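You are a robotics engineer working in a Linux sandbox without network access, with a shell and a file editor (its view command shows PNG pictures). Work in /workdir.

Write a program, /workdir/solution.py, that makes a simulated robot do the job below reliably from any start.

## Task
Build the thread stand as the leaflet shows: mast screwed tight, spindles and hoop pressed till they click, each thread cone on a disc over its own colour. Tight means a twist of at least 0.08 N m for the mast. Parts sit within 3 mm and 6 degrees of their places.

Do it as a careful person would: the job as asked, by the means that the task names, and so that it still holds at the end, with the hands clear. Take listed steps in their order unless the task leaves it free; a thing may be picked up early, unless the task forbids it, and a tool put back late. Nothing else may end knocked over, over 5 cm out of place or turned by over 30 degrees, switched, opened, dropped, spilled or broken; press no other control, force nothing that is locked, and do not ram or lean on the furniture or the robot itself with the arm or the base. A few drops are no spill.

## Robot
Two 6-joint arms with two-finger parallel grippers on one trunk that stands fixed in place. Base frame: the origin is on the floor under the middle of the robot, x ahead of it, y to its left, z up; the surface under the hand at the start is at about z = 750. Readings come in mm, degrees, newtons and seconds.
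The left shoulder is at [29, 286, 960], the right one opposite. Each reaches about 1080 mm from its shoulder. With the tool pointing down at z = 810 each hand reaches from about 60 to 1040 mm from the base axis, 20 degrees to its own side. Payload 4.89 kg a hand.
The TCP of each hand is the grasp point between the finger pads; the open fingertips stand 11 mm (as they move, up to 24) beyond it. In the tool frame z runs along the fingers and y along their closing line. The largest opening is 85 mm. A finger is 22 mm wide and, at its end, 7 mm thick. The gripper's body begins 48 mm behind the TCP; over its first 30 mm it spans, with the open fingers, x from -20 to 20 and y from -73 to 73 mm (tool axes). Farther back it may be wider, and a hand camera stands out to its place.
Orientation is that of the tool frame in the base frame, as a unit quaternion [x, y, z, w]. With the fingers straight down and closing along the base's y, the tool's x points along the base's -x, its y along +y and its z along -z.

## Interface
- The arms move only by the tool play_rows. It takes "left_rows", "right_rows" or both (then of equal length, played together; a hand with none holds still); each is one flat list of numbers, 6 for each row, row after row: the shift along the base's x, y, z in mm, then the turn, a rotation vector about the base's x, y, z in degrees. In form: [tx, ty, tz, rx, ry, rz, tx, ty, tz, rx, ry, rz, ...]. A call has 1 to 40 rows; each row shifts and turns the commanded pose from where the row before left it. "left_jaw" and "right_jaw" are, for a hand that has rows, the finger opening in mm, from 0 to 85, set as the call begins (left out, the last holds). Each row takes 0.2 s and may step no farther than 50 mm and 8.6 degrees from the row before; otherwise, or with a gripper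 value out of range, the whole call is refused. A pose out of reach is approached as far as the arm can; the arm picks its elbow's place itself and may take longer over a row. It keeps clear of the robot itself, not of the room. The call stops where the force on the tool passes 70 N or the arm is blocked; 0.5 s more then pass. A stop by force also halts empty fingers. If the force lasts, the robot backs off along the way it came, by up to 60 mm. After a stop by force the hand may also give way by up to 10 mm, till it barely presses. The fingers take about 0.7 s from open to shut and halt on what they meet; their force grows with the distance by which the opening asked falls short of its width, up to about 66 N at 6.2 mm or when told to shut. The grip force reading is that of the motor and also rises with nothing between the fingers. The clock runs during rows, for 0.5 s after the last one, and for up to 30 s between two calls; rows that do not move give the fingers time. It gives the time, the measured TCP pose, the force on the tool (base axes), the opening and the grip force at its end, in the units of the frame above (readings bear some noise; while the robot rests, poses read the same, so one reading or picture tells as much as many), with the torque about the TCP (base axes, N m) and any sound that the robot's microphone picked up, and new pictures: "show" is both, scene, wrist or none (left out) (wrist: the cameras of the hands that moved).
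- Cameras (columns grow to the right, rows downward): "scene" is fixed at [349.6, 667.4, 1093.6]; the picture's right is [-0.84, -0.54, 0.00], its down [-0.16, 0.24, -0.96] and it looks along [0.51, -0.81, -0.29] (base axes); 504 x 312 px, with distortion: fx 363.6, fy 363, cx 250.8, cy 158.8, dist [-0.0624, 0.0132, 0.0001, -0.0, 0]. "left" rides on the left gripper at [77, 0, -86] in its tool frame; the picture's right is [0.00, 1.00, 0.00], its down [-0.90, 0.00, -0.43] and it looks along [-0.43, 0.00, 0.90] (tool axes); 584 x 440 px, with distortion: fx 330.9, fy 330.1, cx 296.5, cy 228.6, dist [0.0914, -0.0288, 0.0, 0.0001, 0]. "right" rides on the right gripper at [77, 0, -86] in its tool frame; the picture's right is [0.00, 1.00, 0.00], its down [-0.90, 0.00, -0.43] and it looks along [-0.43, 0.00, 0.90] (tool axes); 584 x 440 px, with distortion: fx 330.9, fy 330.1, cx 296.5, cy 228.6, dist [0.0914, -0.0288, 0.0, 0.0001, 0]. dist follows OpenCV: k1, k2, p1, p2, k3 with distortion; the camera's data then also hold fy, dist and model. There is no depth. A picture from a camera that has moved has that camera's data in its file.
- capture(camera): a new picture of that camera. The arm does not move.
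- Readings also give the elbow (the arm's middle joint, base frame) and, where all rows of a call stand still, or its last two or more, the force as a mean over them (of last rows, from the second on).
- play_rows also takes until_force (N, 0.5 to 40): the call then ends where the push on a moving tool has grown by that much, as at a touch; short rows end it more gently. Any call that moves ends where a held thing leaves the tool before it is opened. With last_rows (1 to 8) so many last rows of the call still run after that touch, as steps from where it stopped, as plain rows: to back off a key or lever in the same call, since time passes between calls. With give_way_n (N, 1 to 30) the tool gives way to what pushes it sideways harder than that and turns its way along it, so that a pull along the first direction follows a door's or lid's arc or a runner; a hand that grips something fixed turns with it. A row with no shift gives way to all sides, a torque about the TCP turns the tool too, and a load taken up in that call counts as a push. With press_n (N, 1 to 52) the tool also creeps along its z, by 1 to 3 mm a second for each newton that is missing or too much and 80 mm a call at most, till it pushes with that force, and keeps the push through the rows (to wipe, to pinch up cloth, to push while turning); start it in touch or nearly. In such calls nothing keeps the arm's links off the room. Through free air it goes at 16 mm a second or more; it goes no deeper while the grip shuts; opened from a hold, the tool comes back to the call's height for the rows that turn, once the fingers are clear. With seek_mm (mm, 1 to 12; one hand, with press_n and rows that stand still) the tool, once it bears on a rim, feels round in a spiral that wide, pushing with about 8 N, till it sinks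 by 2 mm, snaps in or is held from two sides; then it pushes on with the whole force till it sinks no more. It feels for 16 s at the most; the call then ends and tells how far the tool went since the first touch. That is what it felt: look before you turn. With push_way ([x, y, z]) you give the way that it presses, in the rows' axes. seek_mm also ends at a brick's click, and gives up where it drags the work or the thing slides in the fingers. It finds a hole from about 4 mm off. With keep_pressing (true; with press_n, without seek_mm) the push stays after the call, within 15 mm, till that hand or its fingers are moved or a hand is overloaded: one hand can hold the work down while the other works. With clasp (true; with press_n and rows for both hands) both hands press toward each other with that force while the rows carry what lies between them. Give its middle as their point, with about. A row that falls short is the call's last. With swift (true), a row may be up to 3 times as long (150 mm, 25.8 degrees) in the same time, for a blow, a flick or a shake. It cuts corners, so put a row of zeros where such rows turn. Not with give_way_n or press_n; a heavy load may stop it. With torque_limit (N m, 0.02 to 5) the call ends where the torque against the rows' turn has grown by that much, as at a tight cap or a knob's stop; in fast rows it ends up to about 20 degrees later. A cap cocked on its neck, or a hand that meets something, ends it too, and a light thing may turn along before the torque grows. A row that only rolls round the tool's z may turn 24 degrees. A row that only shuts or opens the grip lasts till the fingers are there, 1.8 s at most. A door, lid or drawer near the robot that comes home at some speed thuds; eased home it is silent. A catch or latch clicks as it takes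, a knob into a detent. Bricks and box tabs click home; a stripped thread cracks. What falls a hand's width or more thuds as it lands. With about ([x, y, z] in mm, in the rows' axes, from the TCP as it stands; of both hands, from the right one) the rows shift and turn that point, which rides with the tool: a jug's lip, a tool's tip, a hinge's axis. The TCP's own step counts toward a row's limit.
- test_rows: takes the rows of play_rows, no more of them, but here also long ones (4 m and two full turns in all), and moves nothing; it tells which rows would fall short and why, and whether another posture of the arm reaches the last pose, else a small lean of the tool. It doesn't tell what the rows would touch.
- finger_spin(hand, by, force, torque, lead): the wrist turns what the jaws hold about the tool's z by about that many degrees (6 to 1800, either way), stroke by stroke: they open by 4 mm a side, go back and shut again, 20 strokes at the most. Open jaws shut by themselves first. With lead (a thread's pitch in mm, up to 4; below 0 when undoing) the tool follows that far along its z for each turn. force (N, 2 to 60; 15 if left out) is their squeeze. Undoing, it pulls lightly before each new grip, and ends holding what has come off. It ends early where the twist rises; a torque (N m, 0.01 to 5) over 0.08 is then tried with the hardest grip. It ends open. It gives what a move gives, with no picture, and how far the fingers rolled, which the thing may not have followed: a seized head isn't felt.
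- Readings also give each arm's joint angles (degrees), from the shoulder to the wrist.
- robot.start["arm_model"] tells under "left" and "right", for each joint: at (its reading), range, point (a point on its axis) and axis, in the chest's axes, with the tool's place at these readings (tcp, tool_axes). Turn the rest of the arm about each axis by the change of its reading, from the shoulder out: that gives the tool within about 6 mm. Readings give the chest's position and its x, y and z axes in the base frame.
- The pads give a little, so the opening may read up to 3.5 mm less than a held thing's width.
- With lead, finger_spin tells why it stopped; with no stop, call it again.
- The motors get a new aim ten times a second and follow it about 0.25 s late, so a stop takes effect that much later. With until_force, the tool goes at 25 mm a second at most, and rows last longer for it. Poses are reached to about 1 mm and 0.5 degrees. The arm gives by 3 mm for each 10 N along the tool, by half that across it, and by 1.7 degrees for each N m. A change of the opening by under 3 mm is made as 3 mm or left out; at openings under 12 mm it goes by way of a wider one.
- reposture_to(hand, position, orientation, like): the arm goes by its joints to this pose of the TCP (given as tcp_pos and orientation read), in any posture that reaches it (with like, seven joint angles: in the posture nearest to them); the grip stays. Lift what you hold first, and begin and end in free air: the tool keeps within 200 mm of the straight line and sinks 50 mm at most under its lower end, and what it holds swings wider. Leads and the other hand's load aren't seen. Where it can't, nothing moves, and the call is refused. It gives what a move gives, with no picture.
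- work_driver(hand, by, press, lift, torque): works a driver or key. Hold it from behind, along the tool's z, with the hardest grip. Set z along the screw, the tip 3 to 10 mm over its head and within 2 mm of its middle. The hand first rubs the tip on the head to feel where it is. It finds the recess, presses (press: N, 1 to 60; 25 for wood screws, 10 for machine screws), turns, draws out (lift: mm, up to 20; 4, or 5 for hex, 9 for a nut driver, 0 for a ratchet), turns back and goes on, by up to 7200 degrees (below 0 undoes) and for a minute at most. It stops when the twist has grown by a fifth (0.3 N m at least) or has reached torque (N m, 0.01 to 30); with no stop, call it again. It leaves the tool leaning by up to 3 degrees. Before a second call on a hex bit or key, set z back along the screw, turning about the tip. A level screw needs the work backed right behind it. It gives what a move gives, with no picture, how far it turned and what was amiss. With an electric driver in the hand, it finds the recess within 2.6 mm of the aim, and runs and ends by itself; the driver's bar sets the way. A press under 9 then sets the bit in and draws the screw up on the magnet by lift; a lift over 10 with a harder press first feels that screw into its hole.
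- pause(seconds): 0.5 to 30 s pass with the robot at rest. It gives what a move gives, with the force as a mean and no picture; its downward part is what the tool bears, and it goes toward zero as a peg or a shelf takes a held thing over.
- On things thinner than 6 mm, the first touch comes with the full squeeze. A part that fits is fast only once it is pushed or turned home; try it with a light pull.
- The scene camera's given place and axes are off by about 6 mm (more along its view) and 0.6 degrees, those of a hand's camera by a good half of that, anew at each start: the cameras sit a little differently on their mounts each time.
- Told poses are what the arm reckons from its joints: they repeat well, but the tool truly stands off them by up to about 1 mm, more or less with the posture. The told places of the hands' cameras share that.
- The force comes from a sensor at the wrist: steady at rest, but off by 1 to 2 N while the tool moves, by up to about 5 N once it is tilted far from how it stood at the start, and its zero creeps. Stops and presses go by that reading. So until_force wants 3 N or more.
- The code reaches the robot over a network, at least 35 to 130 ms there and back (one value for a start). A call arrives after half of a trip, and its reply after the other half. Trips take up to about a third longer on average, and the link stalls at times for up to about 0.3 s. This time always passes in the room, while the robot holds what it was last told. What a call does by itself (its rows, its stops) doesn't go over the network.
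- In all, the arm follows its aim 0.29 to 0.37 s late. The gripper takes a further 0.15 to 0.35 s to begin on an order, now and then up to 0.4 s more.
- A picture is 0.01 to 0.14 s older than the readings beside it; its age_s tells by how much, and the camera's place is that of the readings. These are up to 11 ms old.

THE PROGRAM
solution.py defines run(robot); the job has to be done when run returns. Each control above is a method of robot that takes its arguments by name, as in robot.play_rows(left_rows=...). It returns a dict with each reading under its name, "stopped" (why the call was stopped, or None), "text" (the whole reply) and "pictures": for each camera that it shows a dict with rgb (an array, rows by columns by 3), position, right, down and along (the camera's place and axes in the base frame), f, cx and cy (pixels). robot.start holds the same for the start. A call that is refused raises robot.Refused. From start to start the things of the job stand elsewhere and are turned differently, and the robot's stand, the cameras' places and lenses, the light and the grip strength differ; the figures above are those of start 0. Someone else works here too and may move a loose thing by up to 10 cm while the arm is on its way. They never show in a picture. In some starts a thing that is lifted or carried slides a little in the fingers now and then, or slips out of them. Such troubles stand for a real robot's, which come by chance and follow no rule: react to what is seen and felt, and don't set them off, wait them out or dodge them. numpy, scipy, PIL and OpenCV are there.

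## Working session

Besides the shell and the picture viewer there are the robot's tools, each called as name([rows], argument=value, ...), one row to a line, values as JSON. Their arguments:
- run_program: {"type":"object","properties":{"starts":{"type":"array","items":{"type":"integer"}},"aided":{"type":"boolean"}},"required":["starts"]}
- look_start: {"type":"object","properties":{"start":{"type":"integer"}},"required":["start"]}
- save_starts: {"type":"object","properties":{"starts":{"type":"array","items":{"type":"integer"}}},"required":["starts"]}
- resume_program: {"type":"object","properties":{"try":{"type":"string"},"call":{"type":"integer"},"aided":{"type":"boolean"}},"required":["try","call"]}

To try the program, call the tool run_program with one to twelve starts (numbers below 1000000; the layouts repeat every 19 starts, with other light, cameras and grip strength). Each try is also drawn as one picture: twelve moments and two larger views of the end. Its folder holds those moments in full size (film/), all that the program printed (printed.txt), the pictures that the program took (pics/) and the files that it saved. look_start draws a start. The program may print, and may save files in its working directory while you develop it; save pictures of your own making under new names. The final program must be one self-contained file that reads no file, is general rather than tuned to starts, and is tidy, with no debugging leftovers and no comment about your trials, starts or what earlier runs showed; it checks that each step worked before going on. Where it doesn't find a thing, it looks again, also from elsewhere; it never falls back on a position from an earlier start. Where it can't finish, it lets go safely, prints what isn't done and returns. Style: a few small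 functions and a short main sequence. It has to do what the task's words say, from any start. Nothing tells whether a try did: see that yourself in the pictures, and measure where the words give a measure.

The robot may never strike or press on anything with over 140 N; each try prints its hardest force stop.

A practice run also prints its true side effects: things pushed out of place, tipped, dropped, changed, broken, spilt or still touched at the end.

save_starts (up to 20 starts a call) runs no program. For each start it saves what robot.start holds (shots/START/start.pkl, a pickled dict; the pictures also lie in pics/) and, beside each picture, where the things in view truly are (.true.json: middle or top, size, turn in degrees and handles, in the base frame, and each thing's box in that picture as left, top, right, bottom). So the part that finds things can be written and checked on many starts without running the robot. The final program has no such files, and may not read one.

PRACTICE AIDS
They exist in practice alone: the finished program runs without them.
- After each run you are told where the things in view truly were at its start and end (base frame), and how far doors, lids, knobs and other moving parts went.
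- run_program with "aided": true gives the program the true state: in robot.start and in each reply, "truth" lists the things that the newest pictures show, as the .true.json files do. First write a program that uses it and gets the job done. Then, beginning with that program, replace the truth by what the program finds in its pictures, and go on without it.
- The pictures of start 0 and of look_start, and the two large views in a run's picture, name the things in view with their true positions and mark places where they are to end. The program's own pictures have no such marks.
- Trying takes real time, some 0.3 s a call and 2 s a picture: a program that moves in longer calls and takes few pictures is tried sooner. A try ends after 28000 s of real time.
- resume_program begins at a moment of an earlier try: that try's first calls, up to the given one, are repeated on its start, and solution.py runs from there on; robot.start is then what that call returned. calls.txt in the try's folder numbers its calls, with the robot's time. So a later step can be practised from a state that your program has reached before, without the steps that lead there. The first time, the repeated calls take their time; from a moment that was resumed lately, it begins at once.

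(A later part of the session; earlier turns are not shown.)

View /workdir/tmp/s0.png

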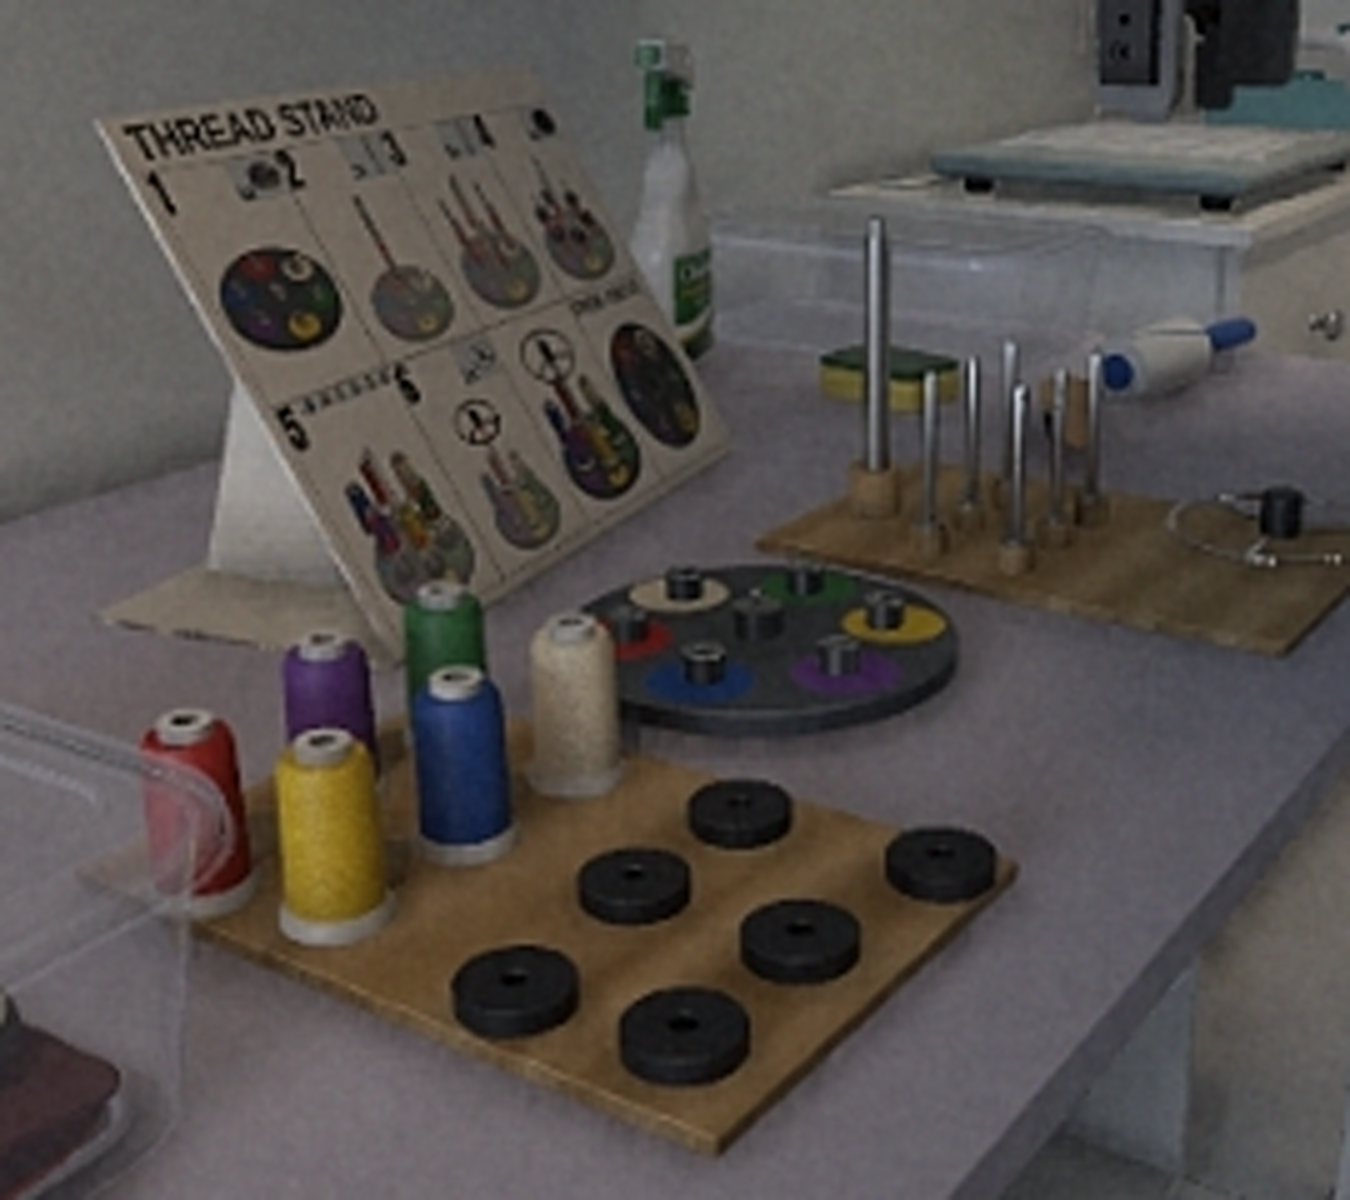

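View /workdir/tmp/all_scene_0.png

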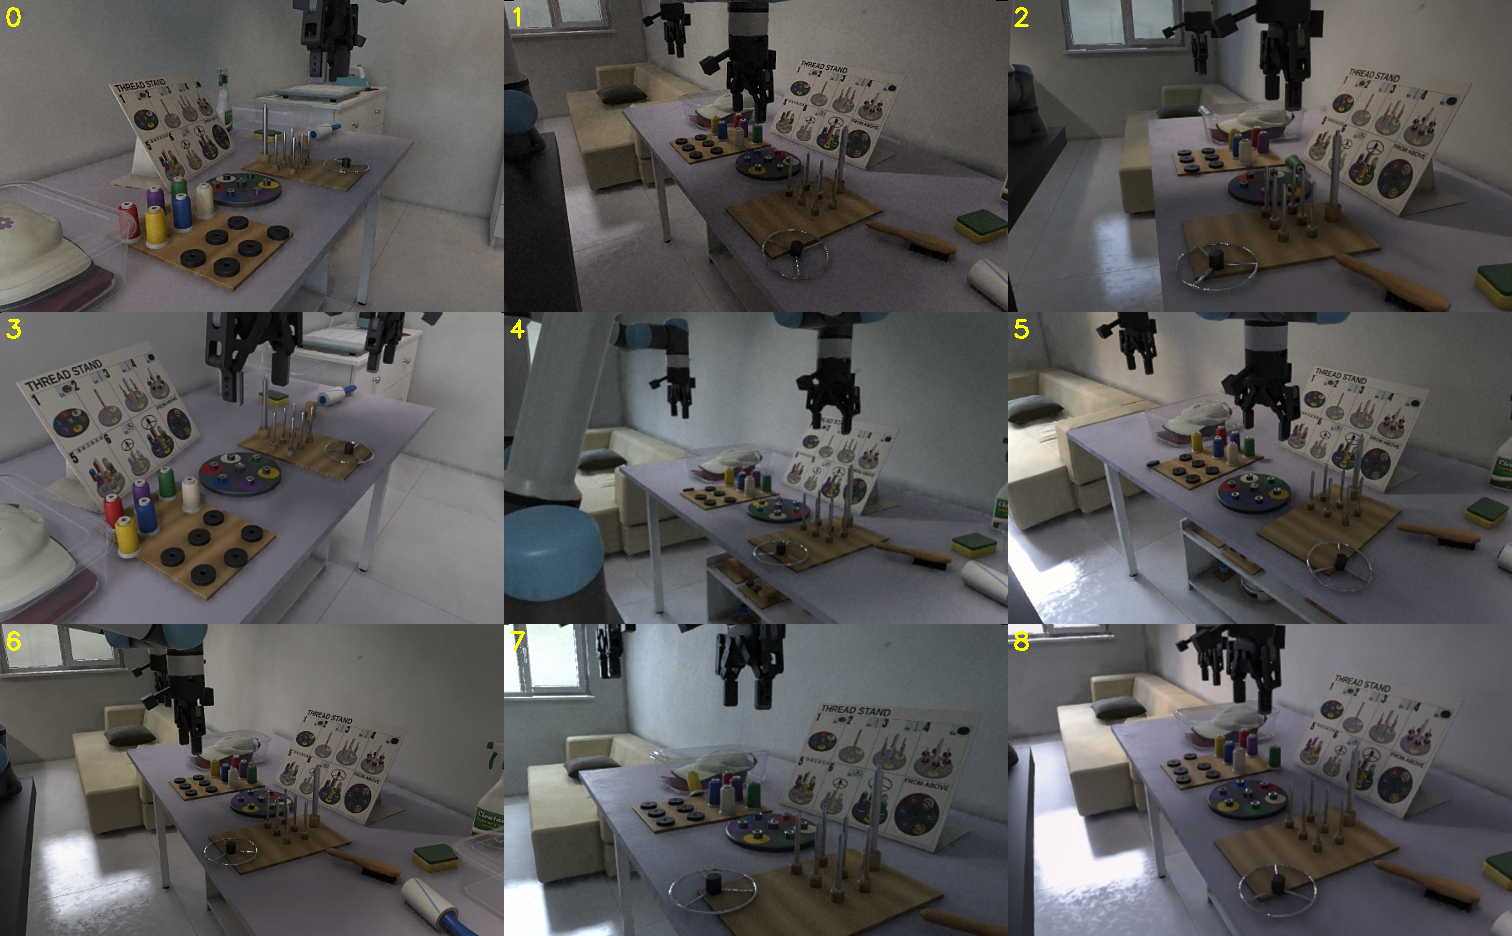

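View /workdir/tmp/all_scene_1.png

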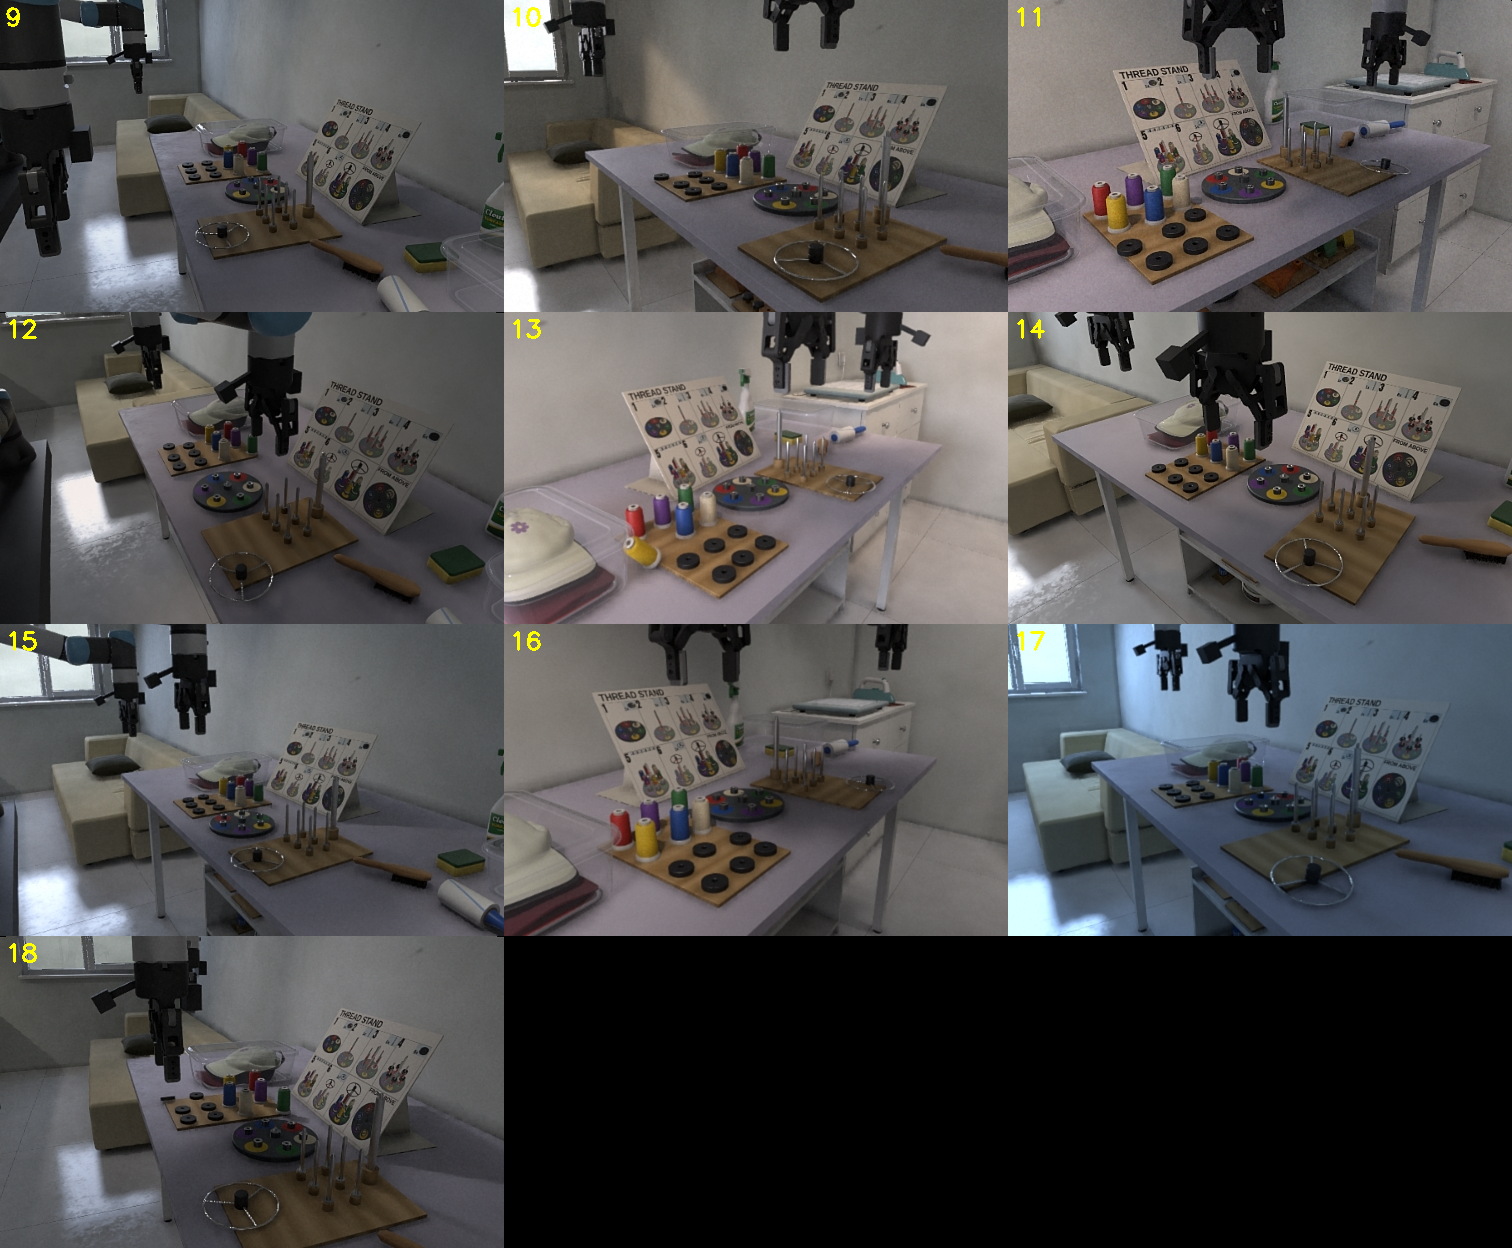

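View /workdir/tmp/all_left_0.png

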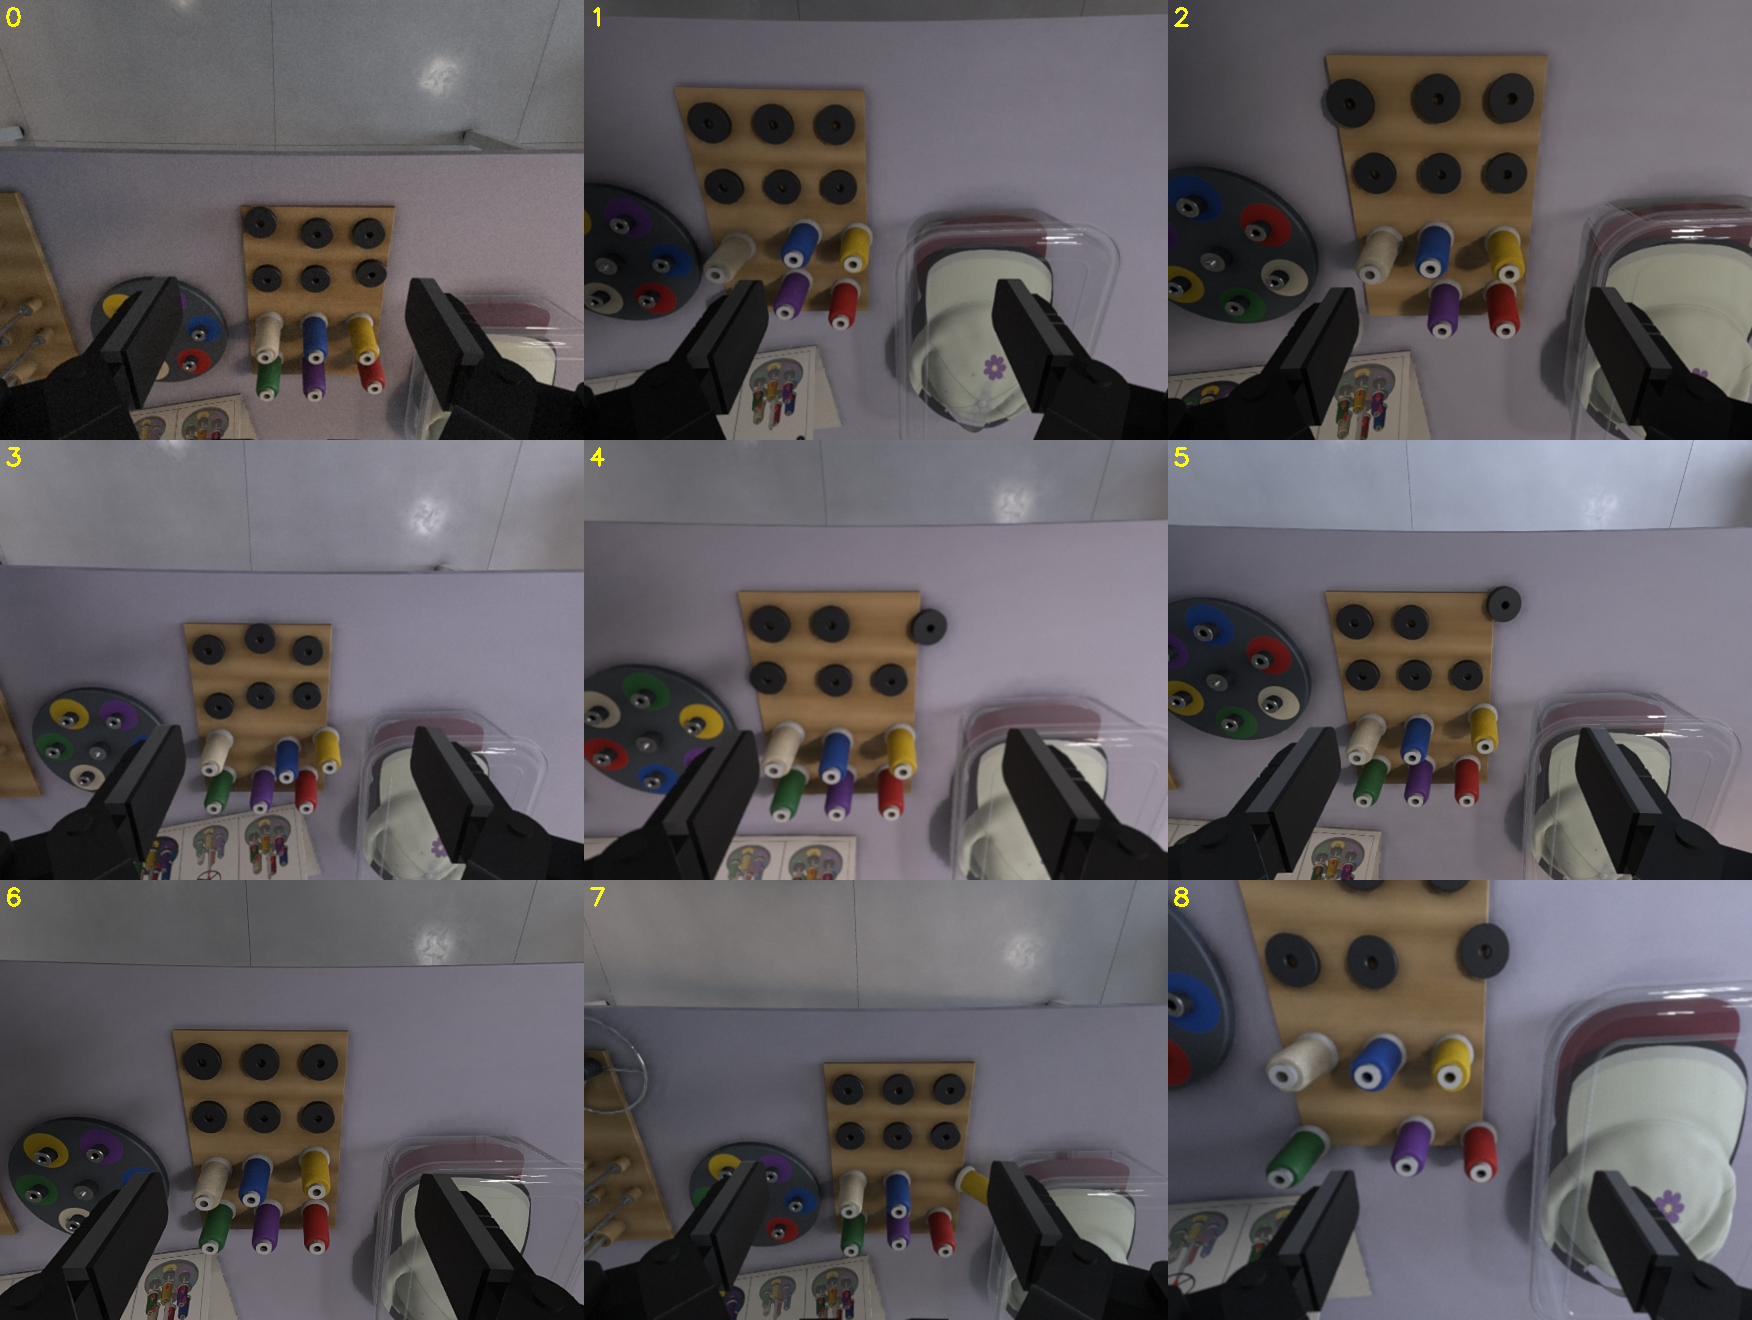

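View /workdir/tmp/all_right_0.png

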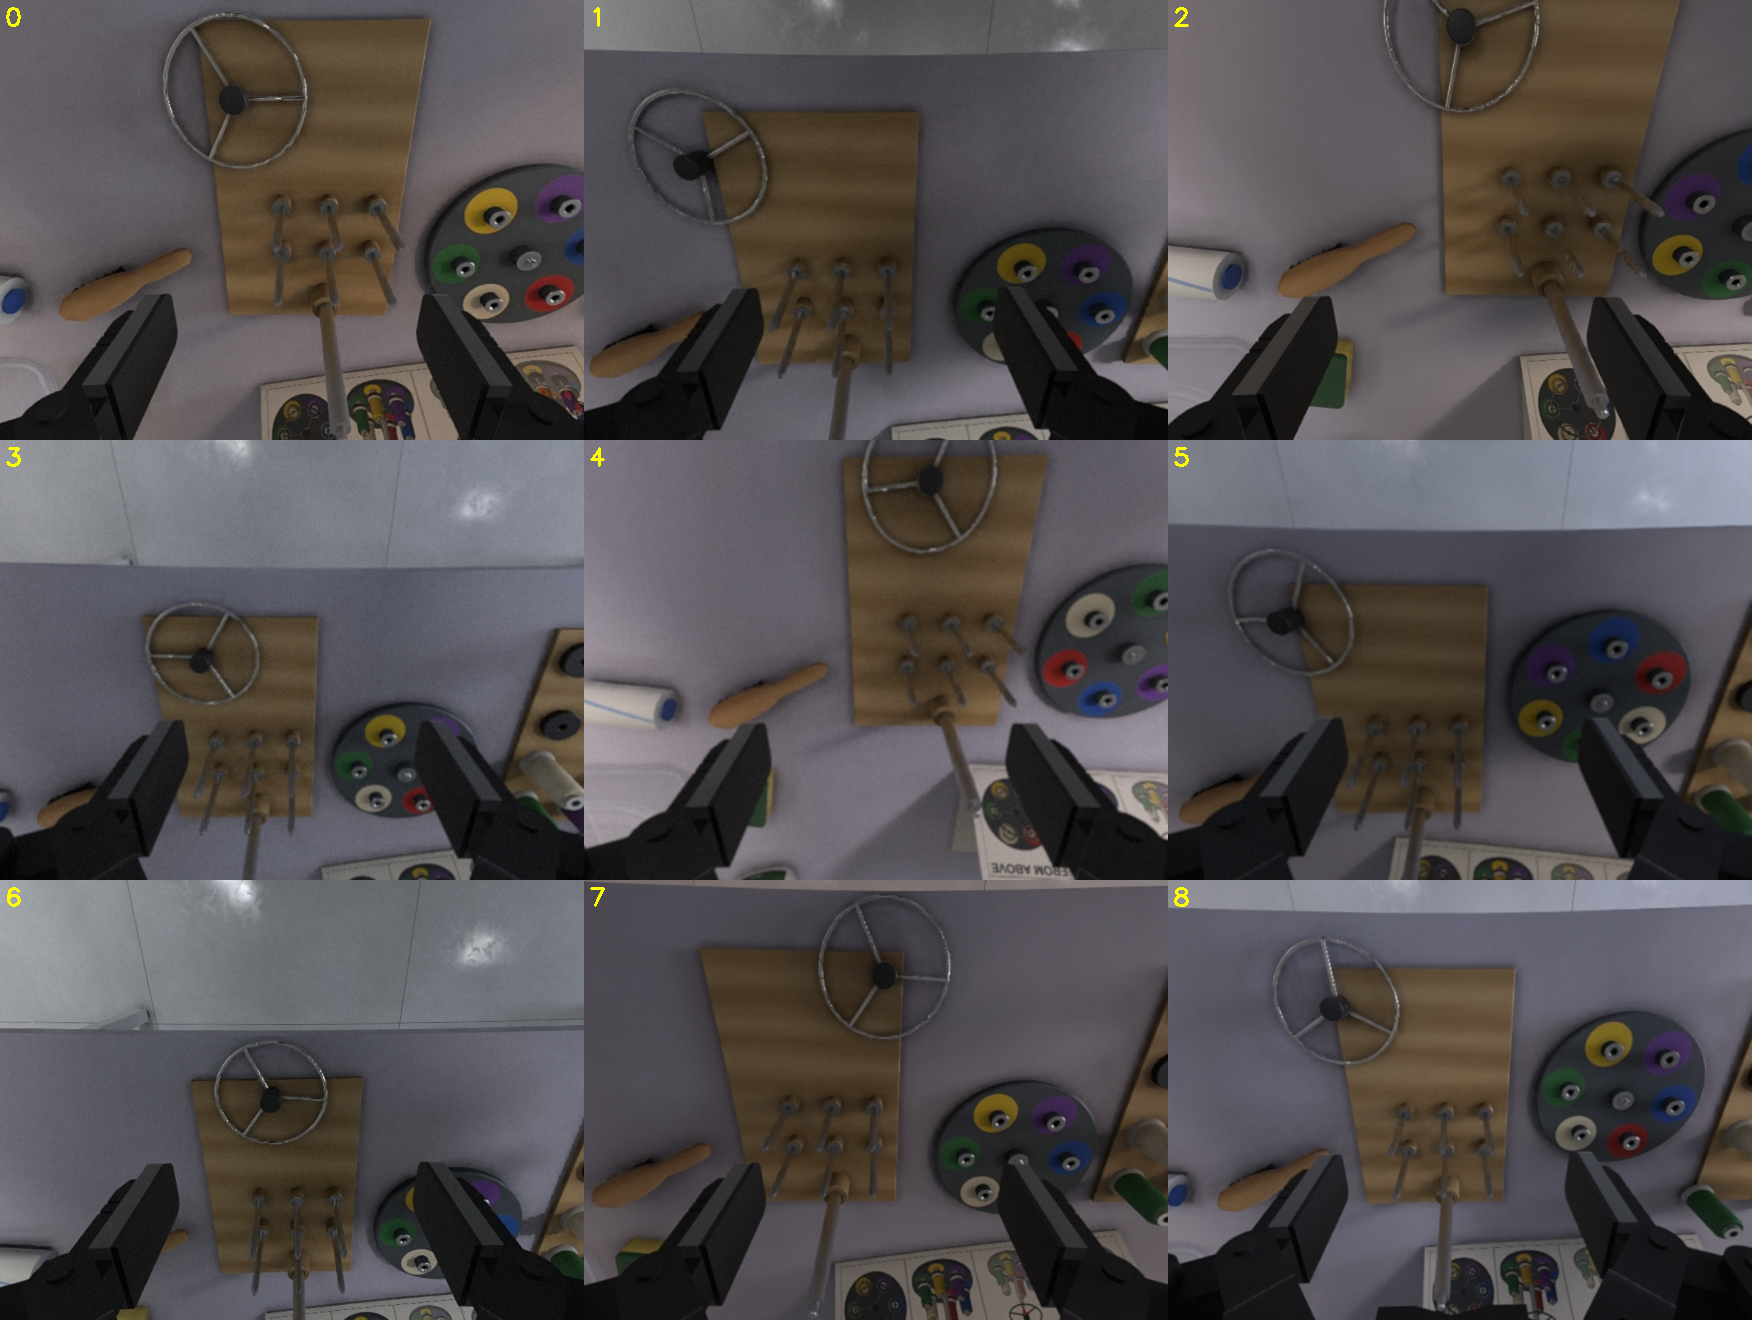

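```bash
cd /workdir; python3 -c "
import json,pickle
for s in range(19):
    T={}
    for c in ['scene','left','right']:
        for t in json.load(open(f'shots/{s}/pics/000_{c}.true.json'))['things']:
            T[(t['name'],tuple(t['centre']))]=t
    d=pickle.load(open(f'shots/{s}/start.pkl','rb'))
    print('==',s,d['left_tcp_pos'],d['right_tcp_pos'],d['chest position'])
    out=[]
    for k in sorted(T):
        t=T[k]
        out.append('%s %d,%d,%d'%(k[0].replace(' thread cone','').replace('cone ','').replace('thread stand ',''),*k[1])+(' yaw%d'%t['yaw'] if 'base' in k[0] else '')+(' TILT%s'%t['tilt'] if t['tilt'] else '')+(' '+str(t['size']) if k[0] not in('spindle','cone disc','thread stand base') and 'cone' not in k[0] else ''))
    print('; '.join(out))
"
```

```text
== 0 [533.1, 173.6, 1063.4] [713.5, -284.2, 1013.8] [-0.1, 0.1, 959.9]
blue 805,200,792; disc 635,126,763; disc 650,200,763; disc 650,268,763; disc 712,277,763; disc 722,132,763; disc 722,200,763; cream 805,132,792; green 877,132,792; purple 877,200,792; red 860,283,792; spindle 765,-300,813; spindle 765,-250,813; spindle 765,-200,813; base 826,-34,768 yaw-79; yellow 805,268,792
== 1 [568.5, 373.3, 1055.9] [538.1, -157.7, 998.3] [0.0, -0.1, 960.0]
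blue 682,277,792; disc 546,189,763; disc 546,257,763; disc 547,325,763; disc 618,189,763; disc 618,257,763; disc 619,325,763; cream 701,189,792; green 773,188,792; purple 756,258,792; red 774,324,792; spindle 661,-250,813; spindle 661,-200,813; spindle 661,-150,813; base 718,33,768 yaw-91; yellow 689,343,792
== 2 [603.3, 177.7, 1010.6] [642.0, -397.7, 1019.9] [0.2, 0.3, 960.1]
blue 699,141,792; disc 550,150,763; disc 550,218,763; disc 555,68,763; disc 622,82,763; disc 622,150,763; disc 622,218,763; cream 705,82,792; green 825,3,768 TILT93; purple 777,150,792; red 777,218,792; spindle 665,-350,813; spindle 665,-300,813; spindle 665,-250,813; base 719,-100,768 yaw3; yellow 705,218,792
== 3 [558.2, 202.5, 1097.3] [565.1, -243.5, 1036.3] [-0.1, -0.1, 959.9]
blue 818,189,792; disc 633,153,763; disc 650,82,763; disc 650,218,763; disc 722,150,763; disc 722,218,763; disc 740,88,763; cream 805,82,792; green 877,82,792; purple 877,150,792; red 877,218,792; spindle 765,-350,813; spindle 765,-300,813; spindle 765,-250,813; base 814,-95,768 yaw-92; yellow 800,249,792
== 4 [558.2, 354.5, 1044.2] [669.0, -230.3, 1062.8] [0.0, 0.1, 960.0]
blue 766,297,792; disc 600,232,763; disc 600,300,763; disc 605,411,760 TILT15; disc 668,219,763; disc 672,300,763; disc 672,368,763; cream 755,232,792; green 827,232,792; purple 827,300,792; red 827,368,792; spindle 715,-200,813; spindle 715,-150,813; spindle 715,-100,813; base 753,63,768 yaw170; yellow 760,381,792
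== 5 [603.2, 263.0, 1066.6] [605.8, -193.4, 1010.4] [0.1, 0.2, 960.0]
blue 805,200,792; disc 628,311,760 TILT15; disc 650,132,763; disc 650,200,763; disc 722,132,763; disc 722,200,763; disc 722,268,763; cream 805,132,792; green 877,132,792; purple 877,200,792; red 877,268,792; spindle 765,-300,813; spindle 765,-250,813; spindle 765,-200,813; base 725,-41,768 yaw-4; yellow 788,290,792
== 6 [608.0, 339.9, 1057.1] [539.4, -151.7, 1034.1] [-0.0, 0.1, 959.9]
blue 800,288,792; disc 650,232,763; disc 650,300,763; disc 650,368,763; disc 722,232,763; disc 722,300,763; disc 722,368,763; cream 805,232,792; green 877,232,792; purple 877,300,792; red 877,368,792; spindle 764,-101,813; spindle 765,-151,813; spindle 766,-201,813; base 827,61,768 yaw-86; yellow 788,365,792
== 7 [512.2, 227.1, 1083.6] [621.4, -141.6, 1040.4] [0.0, 0.0, 960.0]
blue 755,250,792; disc 600,182,763; disc 600,250,763; disc 600,318,763; disc 672,182,763; disc 672,250,763; disc 672,318,763; cream 755,182,792; green 827,182,792; purple 815,251,792; red 827,318,792; spindle 715,-250,813; spindle 715,-200,813; spindle 715,-150,813; base 787,30,768 yaw-92; yellow 747,374,790 TILT38
== 8 [688.9, 283.7, 998.9] [557.8, -231.8, 1049.4] [-0.1, -0.1, 960.0]
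blue 705,200,792; disc 538,138,763; disc 550,200,763; disc 550,268,763; disc 613,298,763; disc 622,132,763; disc 622,200,763; cream 705,132,792; green 808,106,792; purple 796,225,792; red 803,296,792; spindle 665,-300,813; spindle 665,-250,813; spindle 665,-200,813; base 647,-36,768 yaw-100; yellow 705,268,792
== 9 [546.4, 338.6, 1047.9] [399.0, -592.2, 1004.1] [0.1, 0.1, 960.0]
blue 836,249,792; disc 700,182,763; disc 700,250,763; disc 700,318,763; disc 772,182,763; disc 772,250,763; disc 772,318,763; cream 855,182,792; green 942,184,792; purple 927,250,792; red 919,349,792; spindle 815,-250,813; spindle 815,-200,813; spindle 815,-150,813; base 866,20,768 yaw-91; yellow 855,318,792
== 10 [524.9, 327.6, 1046.6] [659.4, -248.3, 1086.6] [0.2, -0.1, 960.1]
blue 855,250,792; disc 686,349,763; disc 700,182,763; disc 700,250,763; disc 772,182,763; disc 772,250,763; disc 772,318,763; cream 855,182,792; green 927,182,792; purple 927,250,792; red 946,342,792; spindle 798,-149,813; spindle 799,-199,813; spindle 800,-249,813; base 878,10,768 yaw-92; yellow 855,318,792
== 11 [506.7, 239.6, 1062.8] [587.5, -247.5, 992.7] [-0.1, 0.1, 960.0]
blue 738,266,792; disc 600,264,763; disc 600,332,763; disc 601,196,763; disc 669,350,763; disc 672,264,763; disc 698,201,763; cream 756,196,792; green 825,186,792; purple 827,264,792; red 827,332,792; spindle 729,-247,813; spindle 730,-197,813; spindle 731,-147,813; base 770,20,768 yaw-88; yellow 755,332,792
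== 12 [509.3, 234.1, 1035.4] [604.5, -253.3, 1031.2] [0.0, 0.0, 960.2]
blue 702,265,792; disc 545,201,763; disc 547,269,763; disc 555,362,763; disc 617,199,763; disc 619,267,763; disc 621,335,763; cream 700,197,792; green 802,190,792; purple 774,263,792; red 776,331,792; spindle 665,-250,813; spindle 665,-200,813; spindle 665,-150,813; base 631,12,768 yaw-81; yellow 704,333,792
== 13 [541.4, 144.9, 1088.2] [573.1, -227.3, 1041.4] [-0.2, 0.1, 959.9]
blue 805,150,792; disc 644,207,763; disc 650,82,763; disc 650,150,763; disc 722,82,763; disc 722,150,763; disc 722,218,763; cream 805,82,792; green 877,82,792; purple 877,150,792; red 877,218,792; spindle 765,-350,813; spindle 765,-300,813; spindle 765,-250,813; base 835,-102,768 yaw-91; yellow 782,275,789 TILT38
== 14 [600.7, 165.1, 1091.5] [534.4, -274.2, 1069.3] [-0.1, 0.0, 959.9]
blue 855,150,792; disc 700,82,763; disc 700,150,763; disc 705,237,763; disc 772,82,763; disc 772,150,763; disc 772,218,763; cream 855,82,792; green 927,82,792; purple 927,150,792; red 923,247,792; spindle 806,-248,813; spindle 808,-298,813; spindle 811,-348,813; base 887,-83,768 yaw-97; yellow 855,218,792
== 15 [515.4, 334.6, 1028.7] [548.9, -113.6, 1090.4] [0.2, 0.0, 960.0]
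blue 855,302,792; disc 699,238,763; disc 700,306,763; disc 711,364,763; disc 771,236,763; disc 772,304,763; disc 774,372,763; cream 854,234,792; green 926,233,792; purple 927,301,792; red 929,369,792; spindle 815,-200,813; spindle 815,-150,813; spindle 815,-100,813; base 773,76,768 yaw1; yellow 857,370,792
== 16 [681.0, 340.1, 1068.7] [620.3, -180.3, 1078.0] [0.0, 0.1, 960.2]
blue 856,239,792; disc 700,182,763; disc 700,250,763; disc 700,318,763; disc 762,174,763; disc 772,318,763; disc 786,248,763; cream 855,182,792; green 935,163,792; purple 927,250,792; red 927,318,792; spindle 805,-253,813; spindle 805,-203,813; spindle 805,-153,813; base 879,15,768 yaw-94; yellow 855,318,792
== 17 [644.3, 257.2, 1046.0] [575.9, -306.8, 1006.4] [-0.2, 0.1, 960.1]
blue 755,152,792; disc 599,88,763; disc 601,156,763; disc 602,224,763; disc 664,78,763; disc 672,154,763; disc 683,215,763; cream 754,84,792; green 826,83,792; purple 827,150,792; red 858,217,792; spindle 712,-243,813; spindle 714,-293,813; spindle 717,-343,813; base 772,-83,768 yaw-89; yellow 757,220,792
== 18 [693.0, 396.7, 1024.1] [552.3, -91.9, 1001.4] [-0.2, -0.0, 959.9]
blue 783,300,792; disc 628,404,762 TILT21; disc 650,232,763; disc 650,300,763; disc 711,394,763; disc 722,232,763; disc 722,300,763; cream 805,232,792; green 908,213,792; purple 877,300,792; red 894,389,792; spindle 791,-202,813; spindle 792,-152,813; spindle 793,-102,813; base 818,71,768 yaw-92; yellow 805,368,792
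```

```bash
cd /workdir; cat > solution.py <<'EOF'
import numpy as np, os, sys, pickle
from scipy.spatial.transform import Rotation as Rot
DOWN = Rot.from_quat([0,1,0,0])
def run(robot):
    print(os.getcwd(), os.listdir('.'), os.path.exists('/workdir/solution.py'), sys.version)
    st = {'r': robot.start}
    print([ (t['name'],t['centre']) for t in robot.start.get('truth',[])])
    def go(h, p, R, **kw):
        r = st['r']
        p0 = np.array(r[h+'_tcp_pos']); R0 = Rot.from_quat(r[h+'_orientation'])
        d = np.array(p)-p0; w = (R*R0.inv()).as_rotvec(degrees=True)
        n = int(max(1, np.ceil(np.linalg.norm(d)/45), np.ceil(np.linalg.norm(w)/8)))
        rows = (list(d/n)+list(w/n))*n
        r = robot.play_rows(**{h+'_rows':[float(x) for x in rows]}, **kw)
        st['r']=r
        print(h, np.round(p,1), r[h+'_tcp_pos'], r[h+'_orientation'], r['stopped'], r['clock'])
        return r
    def look(h, target, dist, pitch, yaw=0):
        # camera axis pitch: 0 straight down, 90 level
        R = Rot.from_euler('z',yaw,degrees=True)*Rot.from_euler('y',-(pitch-25.5),degrees=True)*DOWN
        along = R.apply([-0.43,0,0.903])
        cam = np.array(target)-dist*along
        p = cam - R.apply([77,0,-86])
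        r = go(h,p,R,show='wrist')
        print([ (t['name'],t['centre'],t['size']) for t in r.get('truth',[]) if 'box' in t and t['name'] not in ('cone disc',) and 'thread cone' not in t['name']])
        return r
    go('right',[600,-450,1100],DOWN)
    r=look('left',[1010,-40,870],330,60,-10)
    print(r['text'])
    look('left',[1010,40,870],210,55,-10)
    look('left',[1000,-120,870],210,55,-10)
    look('left',[826,-34,770],250,0,0)
    look('left',[826,-34,770],200,45,0)
    go('left',[550,400,1100],DOWN)
    look('right',[800,-250,850],330,25,0)
    look('right',[860,-250,900],260,60,0)
    look('right',[765,-250,800],190,60,0)
    look('right',[650,-310,780],200,25,0)
    look('right',[650,-310,780],200,55,0)
EOF
```

```text
(no output)
```

run_program(starts=[0], aided=true)

```text
start 0: the program ran to its end; ended at 23 s after 12 calls; force stops 0; side effects: none; picture: runs/003_start0/film.png
truly, at the start (base frame, mm): thread stand base middle [826.0, -34.0, 768.0], turned -79.0 degrees; cone disc middle [650.0, 268.0, 763.0], turned -90.0 degrees; purple thread cone middle [877.0, 200.0, 792.0], turned -90.0 degrees; cone disc middle [650.0, 200.0, 763.0], turned -90.0 degrees; yellow thread cone middle [805.0, 268.0, 792.0], turned -90.0 degrees; cone disc middle [635.0, 126.0, 763.0], turned 176.0 degrees; green thread cone middle [877.0, 132.0, 792.0], turned -90.0 degrees; cone disc middle [712.0, 277.0, 763.0], turned -155.0 degrees; cream thread cone middle [805.0, 132.0, 792.0], turned -90.0 degrees; cone disc middle [722.0, 200.0, 763.0], turned -90.0 degrees; red thread cone middle [860.0, 283.0, 792.0], turned 86.0 degrees; cone disc middle [722.0, 132.0, 763.0], turned -90.0 degrees; blue thread cone middle [805.0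, 200.0, 792.0], turned -90.0 degrees; spindle middle [765.0, -200.0, 813.0], turned -90.0 degrees; spindle middle [765.0, -250.0, 813.0], turned -90.0 degrees; spindle middle [765.0, -300.0, 813.0], turned -90.0 degrees
truly, at the end (base frame, mm): thread stand base middle [826.0, -34.0, 768.0], turned -79.0 degrees; cone disc middle [650.0, 268.0, 763.0], turned -90.0 degrees; purple thread cone middle [877.0, 200.0, 792.0], turned -90.0 degrees; cone disc middle [650.0, 200.0, 763.0], turned -90.0 degrees; yellow thread cone middle [805.0, 268.0, 792.0], turned -90.0 degrees; cone disc middle [635.0, 126.0, 763.0], turned 176.0 degrees; green thread cone middle [877.0, 132.0, 792.0], turned -90.0 degrees; cone disc middle [712.0, 277.0, 763.0], turned -155.0 degrees; cream thread cone middle [805.0, 132.0, 792.0], turned -90.0 degrees; cone disc middle [722.0, 200.0, 763.0], turned -90.0 degrees; red thread cone middle [860.0, 283.0, 792.0], turned 86.0 degrees; cone disc middle [722.0, 132.0, 763.0], turned -90.0 degrees; blue thread cone middle [805.0, 200.0, 792.0], turned -90.0 degrees; spindle middle [765.0, -200.0, 813.0], turned -90.0 degrees; spindle middle [765.0, -250.0, 813.0], turned -90.0 degrees; spindle middle [765.0, -300.0, 813.0], turned -90.0 degrees
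base', [826.0, -34.0, 768.0]), ('cone disc', [650.0, 268.0, 763.0]), ('purple thread cone', [877.0, 200.0, 792.0]), ('cone disc', [650.0, 200.0, 763.0]), ('yellow thread cone', [805.0, 268.0, 792.0]), ('cone disc', [635.0, 126.0, 763.0]), ('green thread cone', [877.0, 132.0, 792.0]), ('cone disc', [712.0, 277.0, 763.0]), ('cream thread cone', [805.0, 132.0, 792.0]), ('cone disc', [722.0, 200.0, 763.0]), ('red thread cone', [860.0, 283.0, 792.0]), ('cone disc', [722.0, 132.0, 763.0]), ('blue thread cone', [805.0, 200.0, 792.0]), ('spindle', [765.0, -200.0, 813.0]), ('spindle', [765.0, -250.0, 813.0]), ('spindle', [765.0, -300.0, 813.0])]
right [ 600 -450 1100] [599.4, -449.7, 1100.0] [0.001, 1.0, 0.002, 0.002] None 1.7
left [ 839.1   -9.9 1007.9] [838.9, -10.1, 1007.1] [0.084, 0.952, -0.024, 0.295] None 4.4
[]
clock: 4.4
left_tcp_pos: [838.9, -10.1, 1007.1]
left_orientation: [0.084, 0.952, -0.024, 0.295]
left_ft_force: [1.0, -0.3, 1.2]
left_moment: [0.05, 0.22, 0.02]
left_grip_width: 85.3
left_finger_force: 0.2
left_joint angles: [22.1, 43.6, 0.0, 63.8, 141.2, 97.0, 9.9]
left_elbow: [329.3, 303.0, 1268.0]
right_tcp_pos: [599.9, -450.0, 1099.9]
right_orientation: [0.001, 1.0, 0.0, 0.0]
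right_ft_force: [-0.8, 0.5, 0.1]
right_moment: [-0.07, -0.1, 0.01]
right_grip_width: 85.3
right_finger_force: 0.0
right_joint angles: [-17.5, 4.6, 0.0, 91.5, 96.1, 90.0, -17.4]
right_elbow: [95.1, -424.1, 1384.2]
left joints allow a turn about the tool's z of: [180.0, -160.0]
chest position: [-0.1, 0.1, 959.9]
chest axes: [[1.0, -0.0001, 0.0001], [0.0001, 1.0, -0.0001], [-0.0001, 0.0001, 1.0]]
left [948.3  50.9 953.6] [948.2, 50.6, 954.1] [0.084, 0.963, -0.024, 0.253] None 5.9
[]
left [ 938.3 -109.1  953.6] [939.2, -80.8, 952.9] [0.084, 0.963, -0.024, 0.255] None 7.6
[]
left [858.6 -34.  909.3] [934.9, -78.4, 951.9] [0.083, 0.966, -0.025, 0.245] None 8.5
[]
left [785.9 -34.  856.2] [786.2, -33.6, 856.3] [0.0, 0.985, 0.001, 0.17] None 10.3
[]
left [ 550  400 1100] [549.2, 400.0, 1098.9] [0.0, 1.0, 0.001, 0.0] None 13.6
right [ 737.  -250.  1062.5] [736.6, -251.3, 1062.6] [0.001, 1.0, 0.001, -0.005] None 16.3
[]
right [ 747.1 -250.  1002.9] [747.5, -248.7, 1002.7] [-0.002, 0.955, 0.0, 0.296] None 18.9
[]
right [ 712.7 -250.   867.9] [712.8, -249.9, 867.9] [-0.002, 0.955, 0.0, 0.297] None 20.3
[]
right [ 641.8 -310.   874.7] [641.2, -309.5, 874.9] [0.001, 1.0, 0.0, -0.003] None 22.0
[]
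right [ 595.6 -310.   857.9] [595.9, -310.1, 858.4] [0.002, 0.967, -0.001, 0.255] None 23.5
[]
```

```bash
cd /workdir; ls -R runs/003_start0; head -c 600 runs/003_start0/printed.txt; echo; cat runs/003_start0/calls.txt | cut -c1-300; python3 -c "
import cv2,numpy as np,glob
f=sorted(glob.glob('runs/003_start0/pics/*_left.png'))
print(f)
ims=[cv2.resize(cv2.imread(x)[::-1,::-1],None,fx=1.5,fy=1.5,interpolation=cv2.INTER_CUBIC) for x in f[1:5]]
cv2.imwrite('tmp/a.png',np.vstack([np.hstack(ims[:2]),np.hstack(ims[2:])]))
"
```

```text
runs/003_start0:
calls.txt
film
film.png
pics
printed.txt
solution.py

runs/003_start0/film:
00_0s.png
01_0s.png
02_6s.png
03_6s.png
04_6s.png
05_14s.png
06_14s.png
07_19s.png
08_19s.png
09_19s.png
10_23s.png
11_23s.png

runs/003_start0/pics:
000_left.json
000_left.png
000_right.json
000_right.png
000_scene.json
000_scene.png
002_left.json
002_left.png
003_left.json
003_left.png
005_left.json
005_left.png
006_left.json
006_left.png
007_left.json
007_left.png
010_right.json
010_right.png
011_right.json
011_right.png
013_right.json
013_right.png
014_right.json
014_right.png
015_right.json
015_right.png
/workdir/runs/003_start0 ['.link', 'solution.py', 'printed.txt', 'pics'] True 3.13.15 (main, Aug  5 2026, 12:25:43) [GCC 15.3.0]
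[('thread stand base', [826.0, -34.0, 768.0]), ('cone disc', [650.0, 268.0, 763.0]), ('purple thread cone', [877.0, 200.0, 792.0]), ('cone disc', [650.0, 200.0, 763.0]), ('yellow thread cone', [805.0, 268.0, 792.0]), ('cone disc', [635.0, 126.0, 763.0]), ('green thread cone', [877.0, 132.0, 792.0]), ('cone disc', [712.0, 277.0, 763.0]), ('cream thread cone', [805.0, 132.0, 792.0]), ('cone disc', [722.0, 200.0, 763.0]), ('red thread cone', [860.0, 283.0, 792.0]), ('co
1 1.7 s play_rows
2 4.4 s play_rows
3 5.9 s play_rows
4 7.6 s play_rows
5 8.5 s play_rows
6 10.3 s play_rows
7 13.6 s play_rows
8 16.3 s play_rows
9 18.9 s play_rows
10 20.3 s play_rows
11 22.0 s play_rows
12 23.5 s play_rows
['runs/003_start0/pics/000_left.png', 'runs/003_start0/pics/002_left.png', 'runs/003_start0/pics/003_left.png', 'runs/003_start0/pics/005_left.png', 'runs/003_start0/pics/006_left.png', 'runs/003_start0/pics/007_left.png']
```

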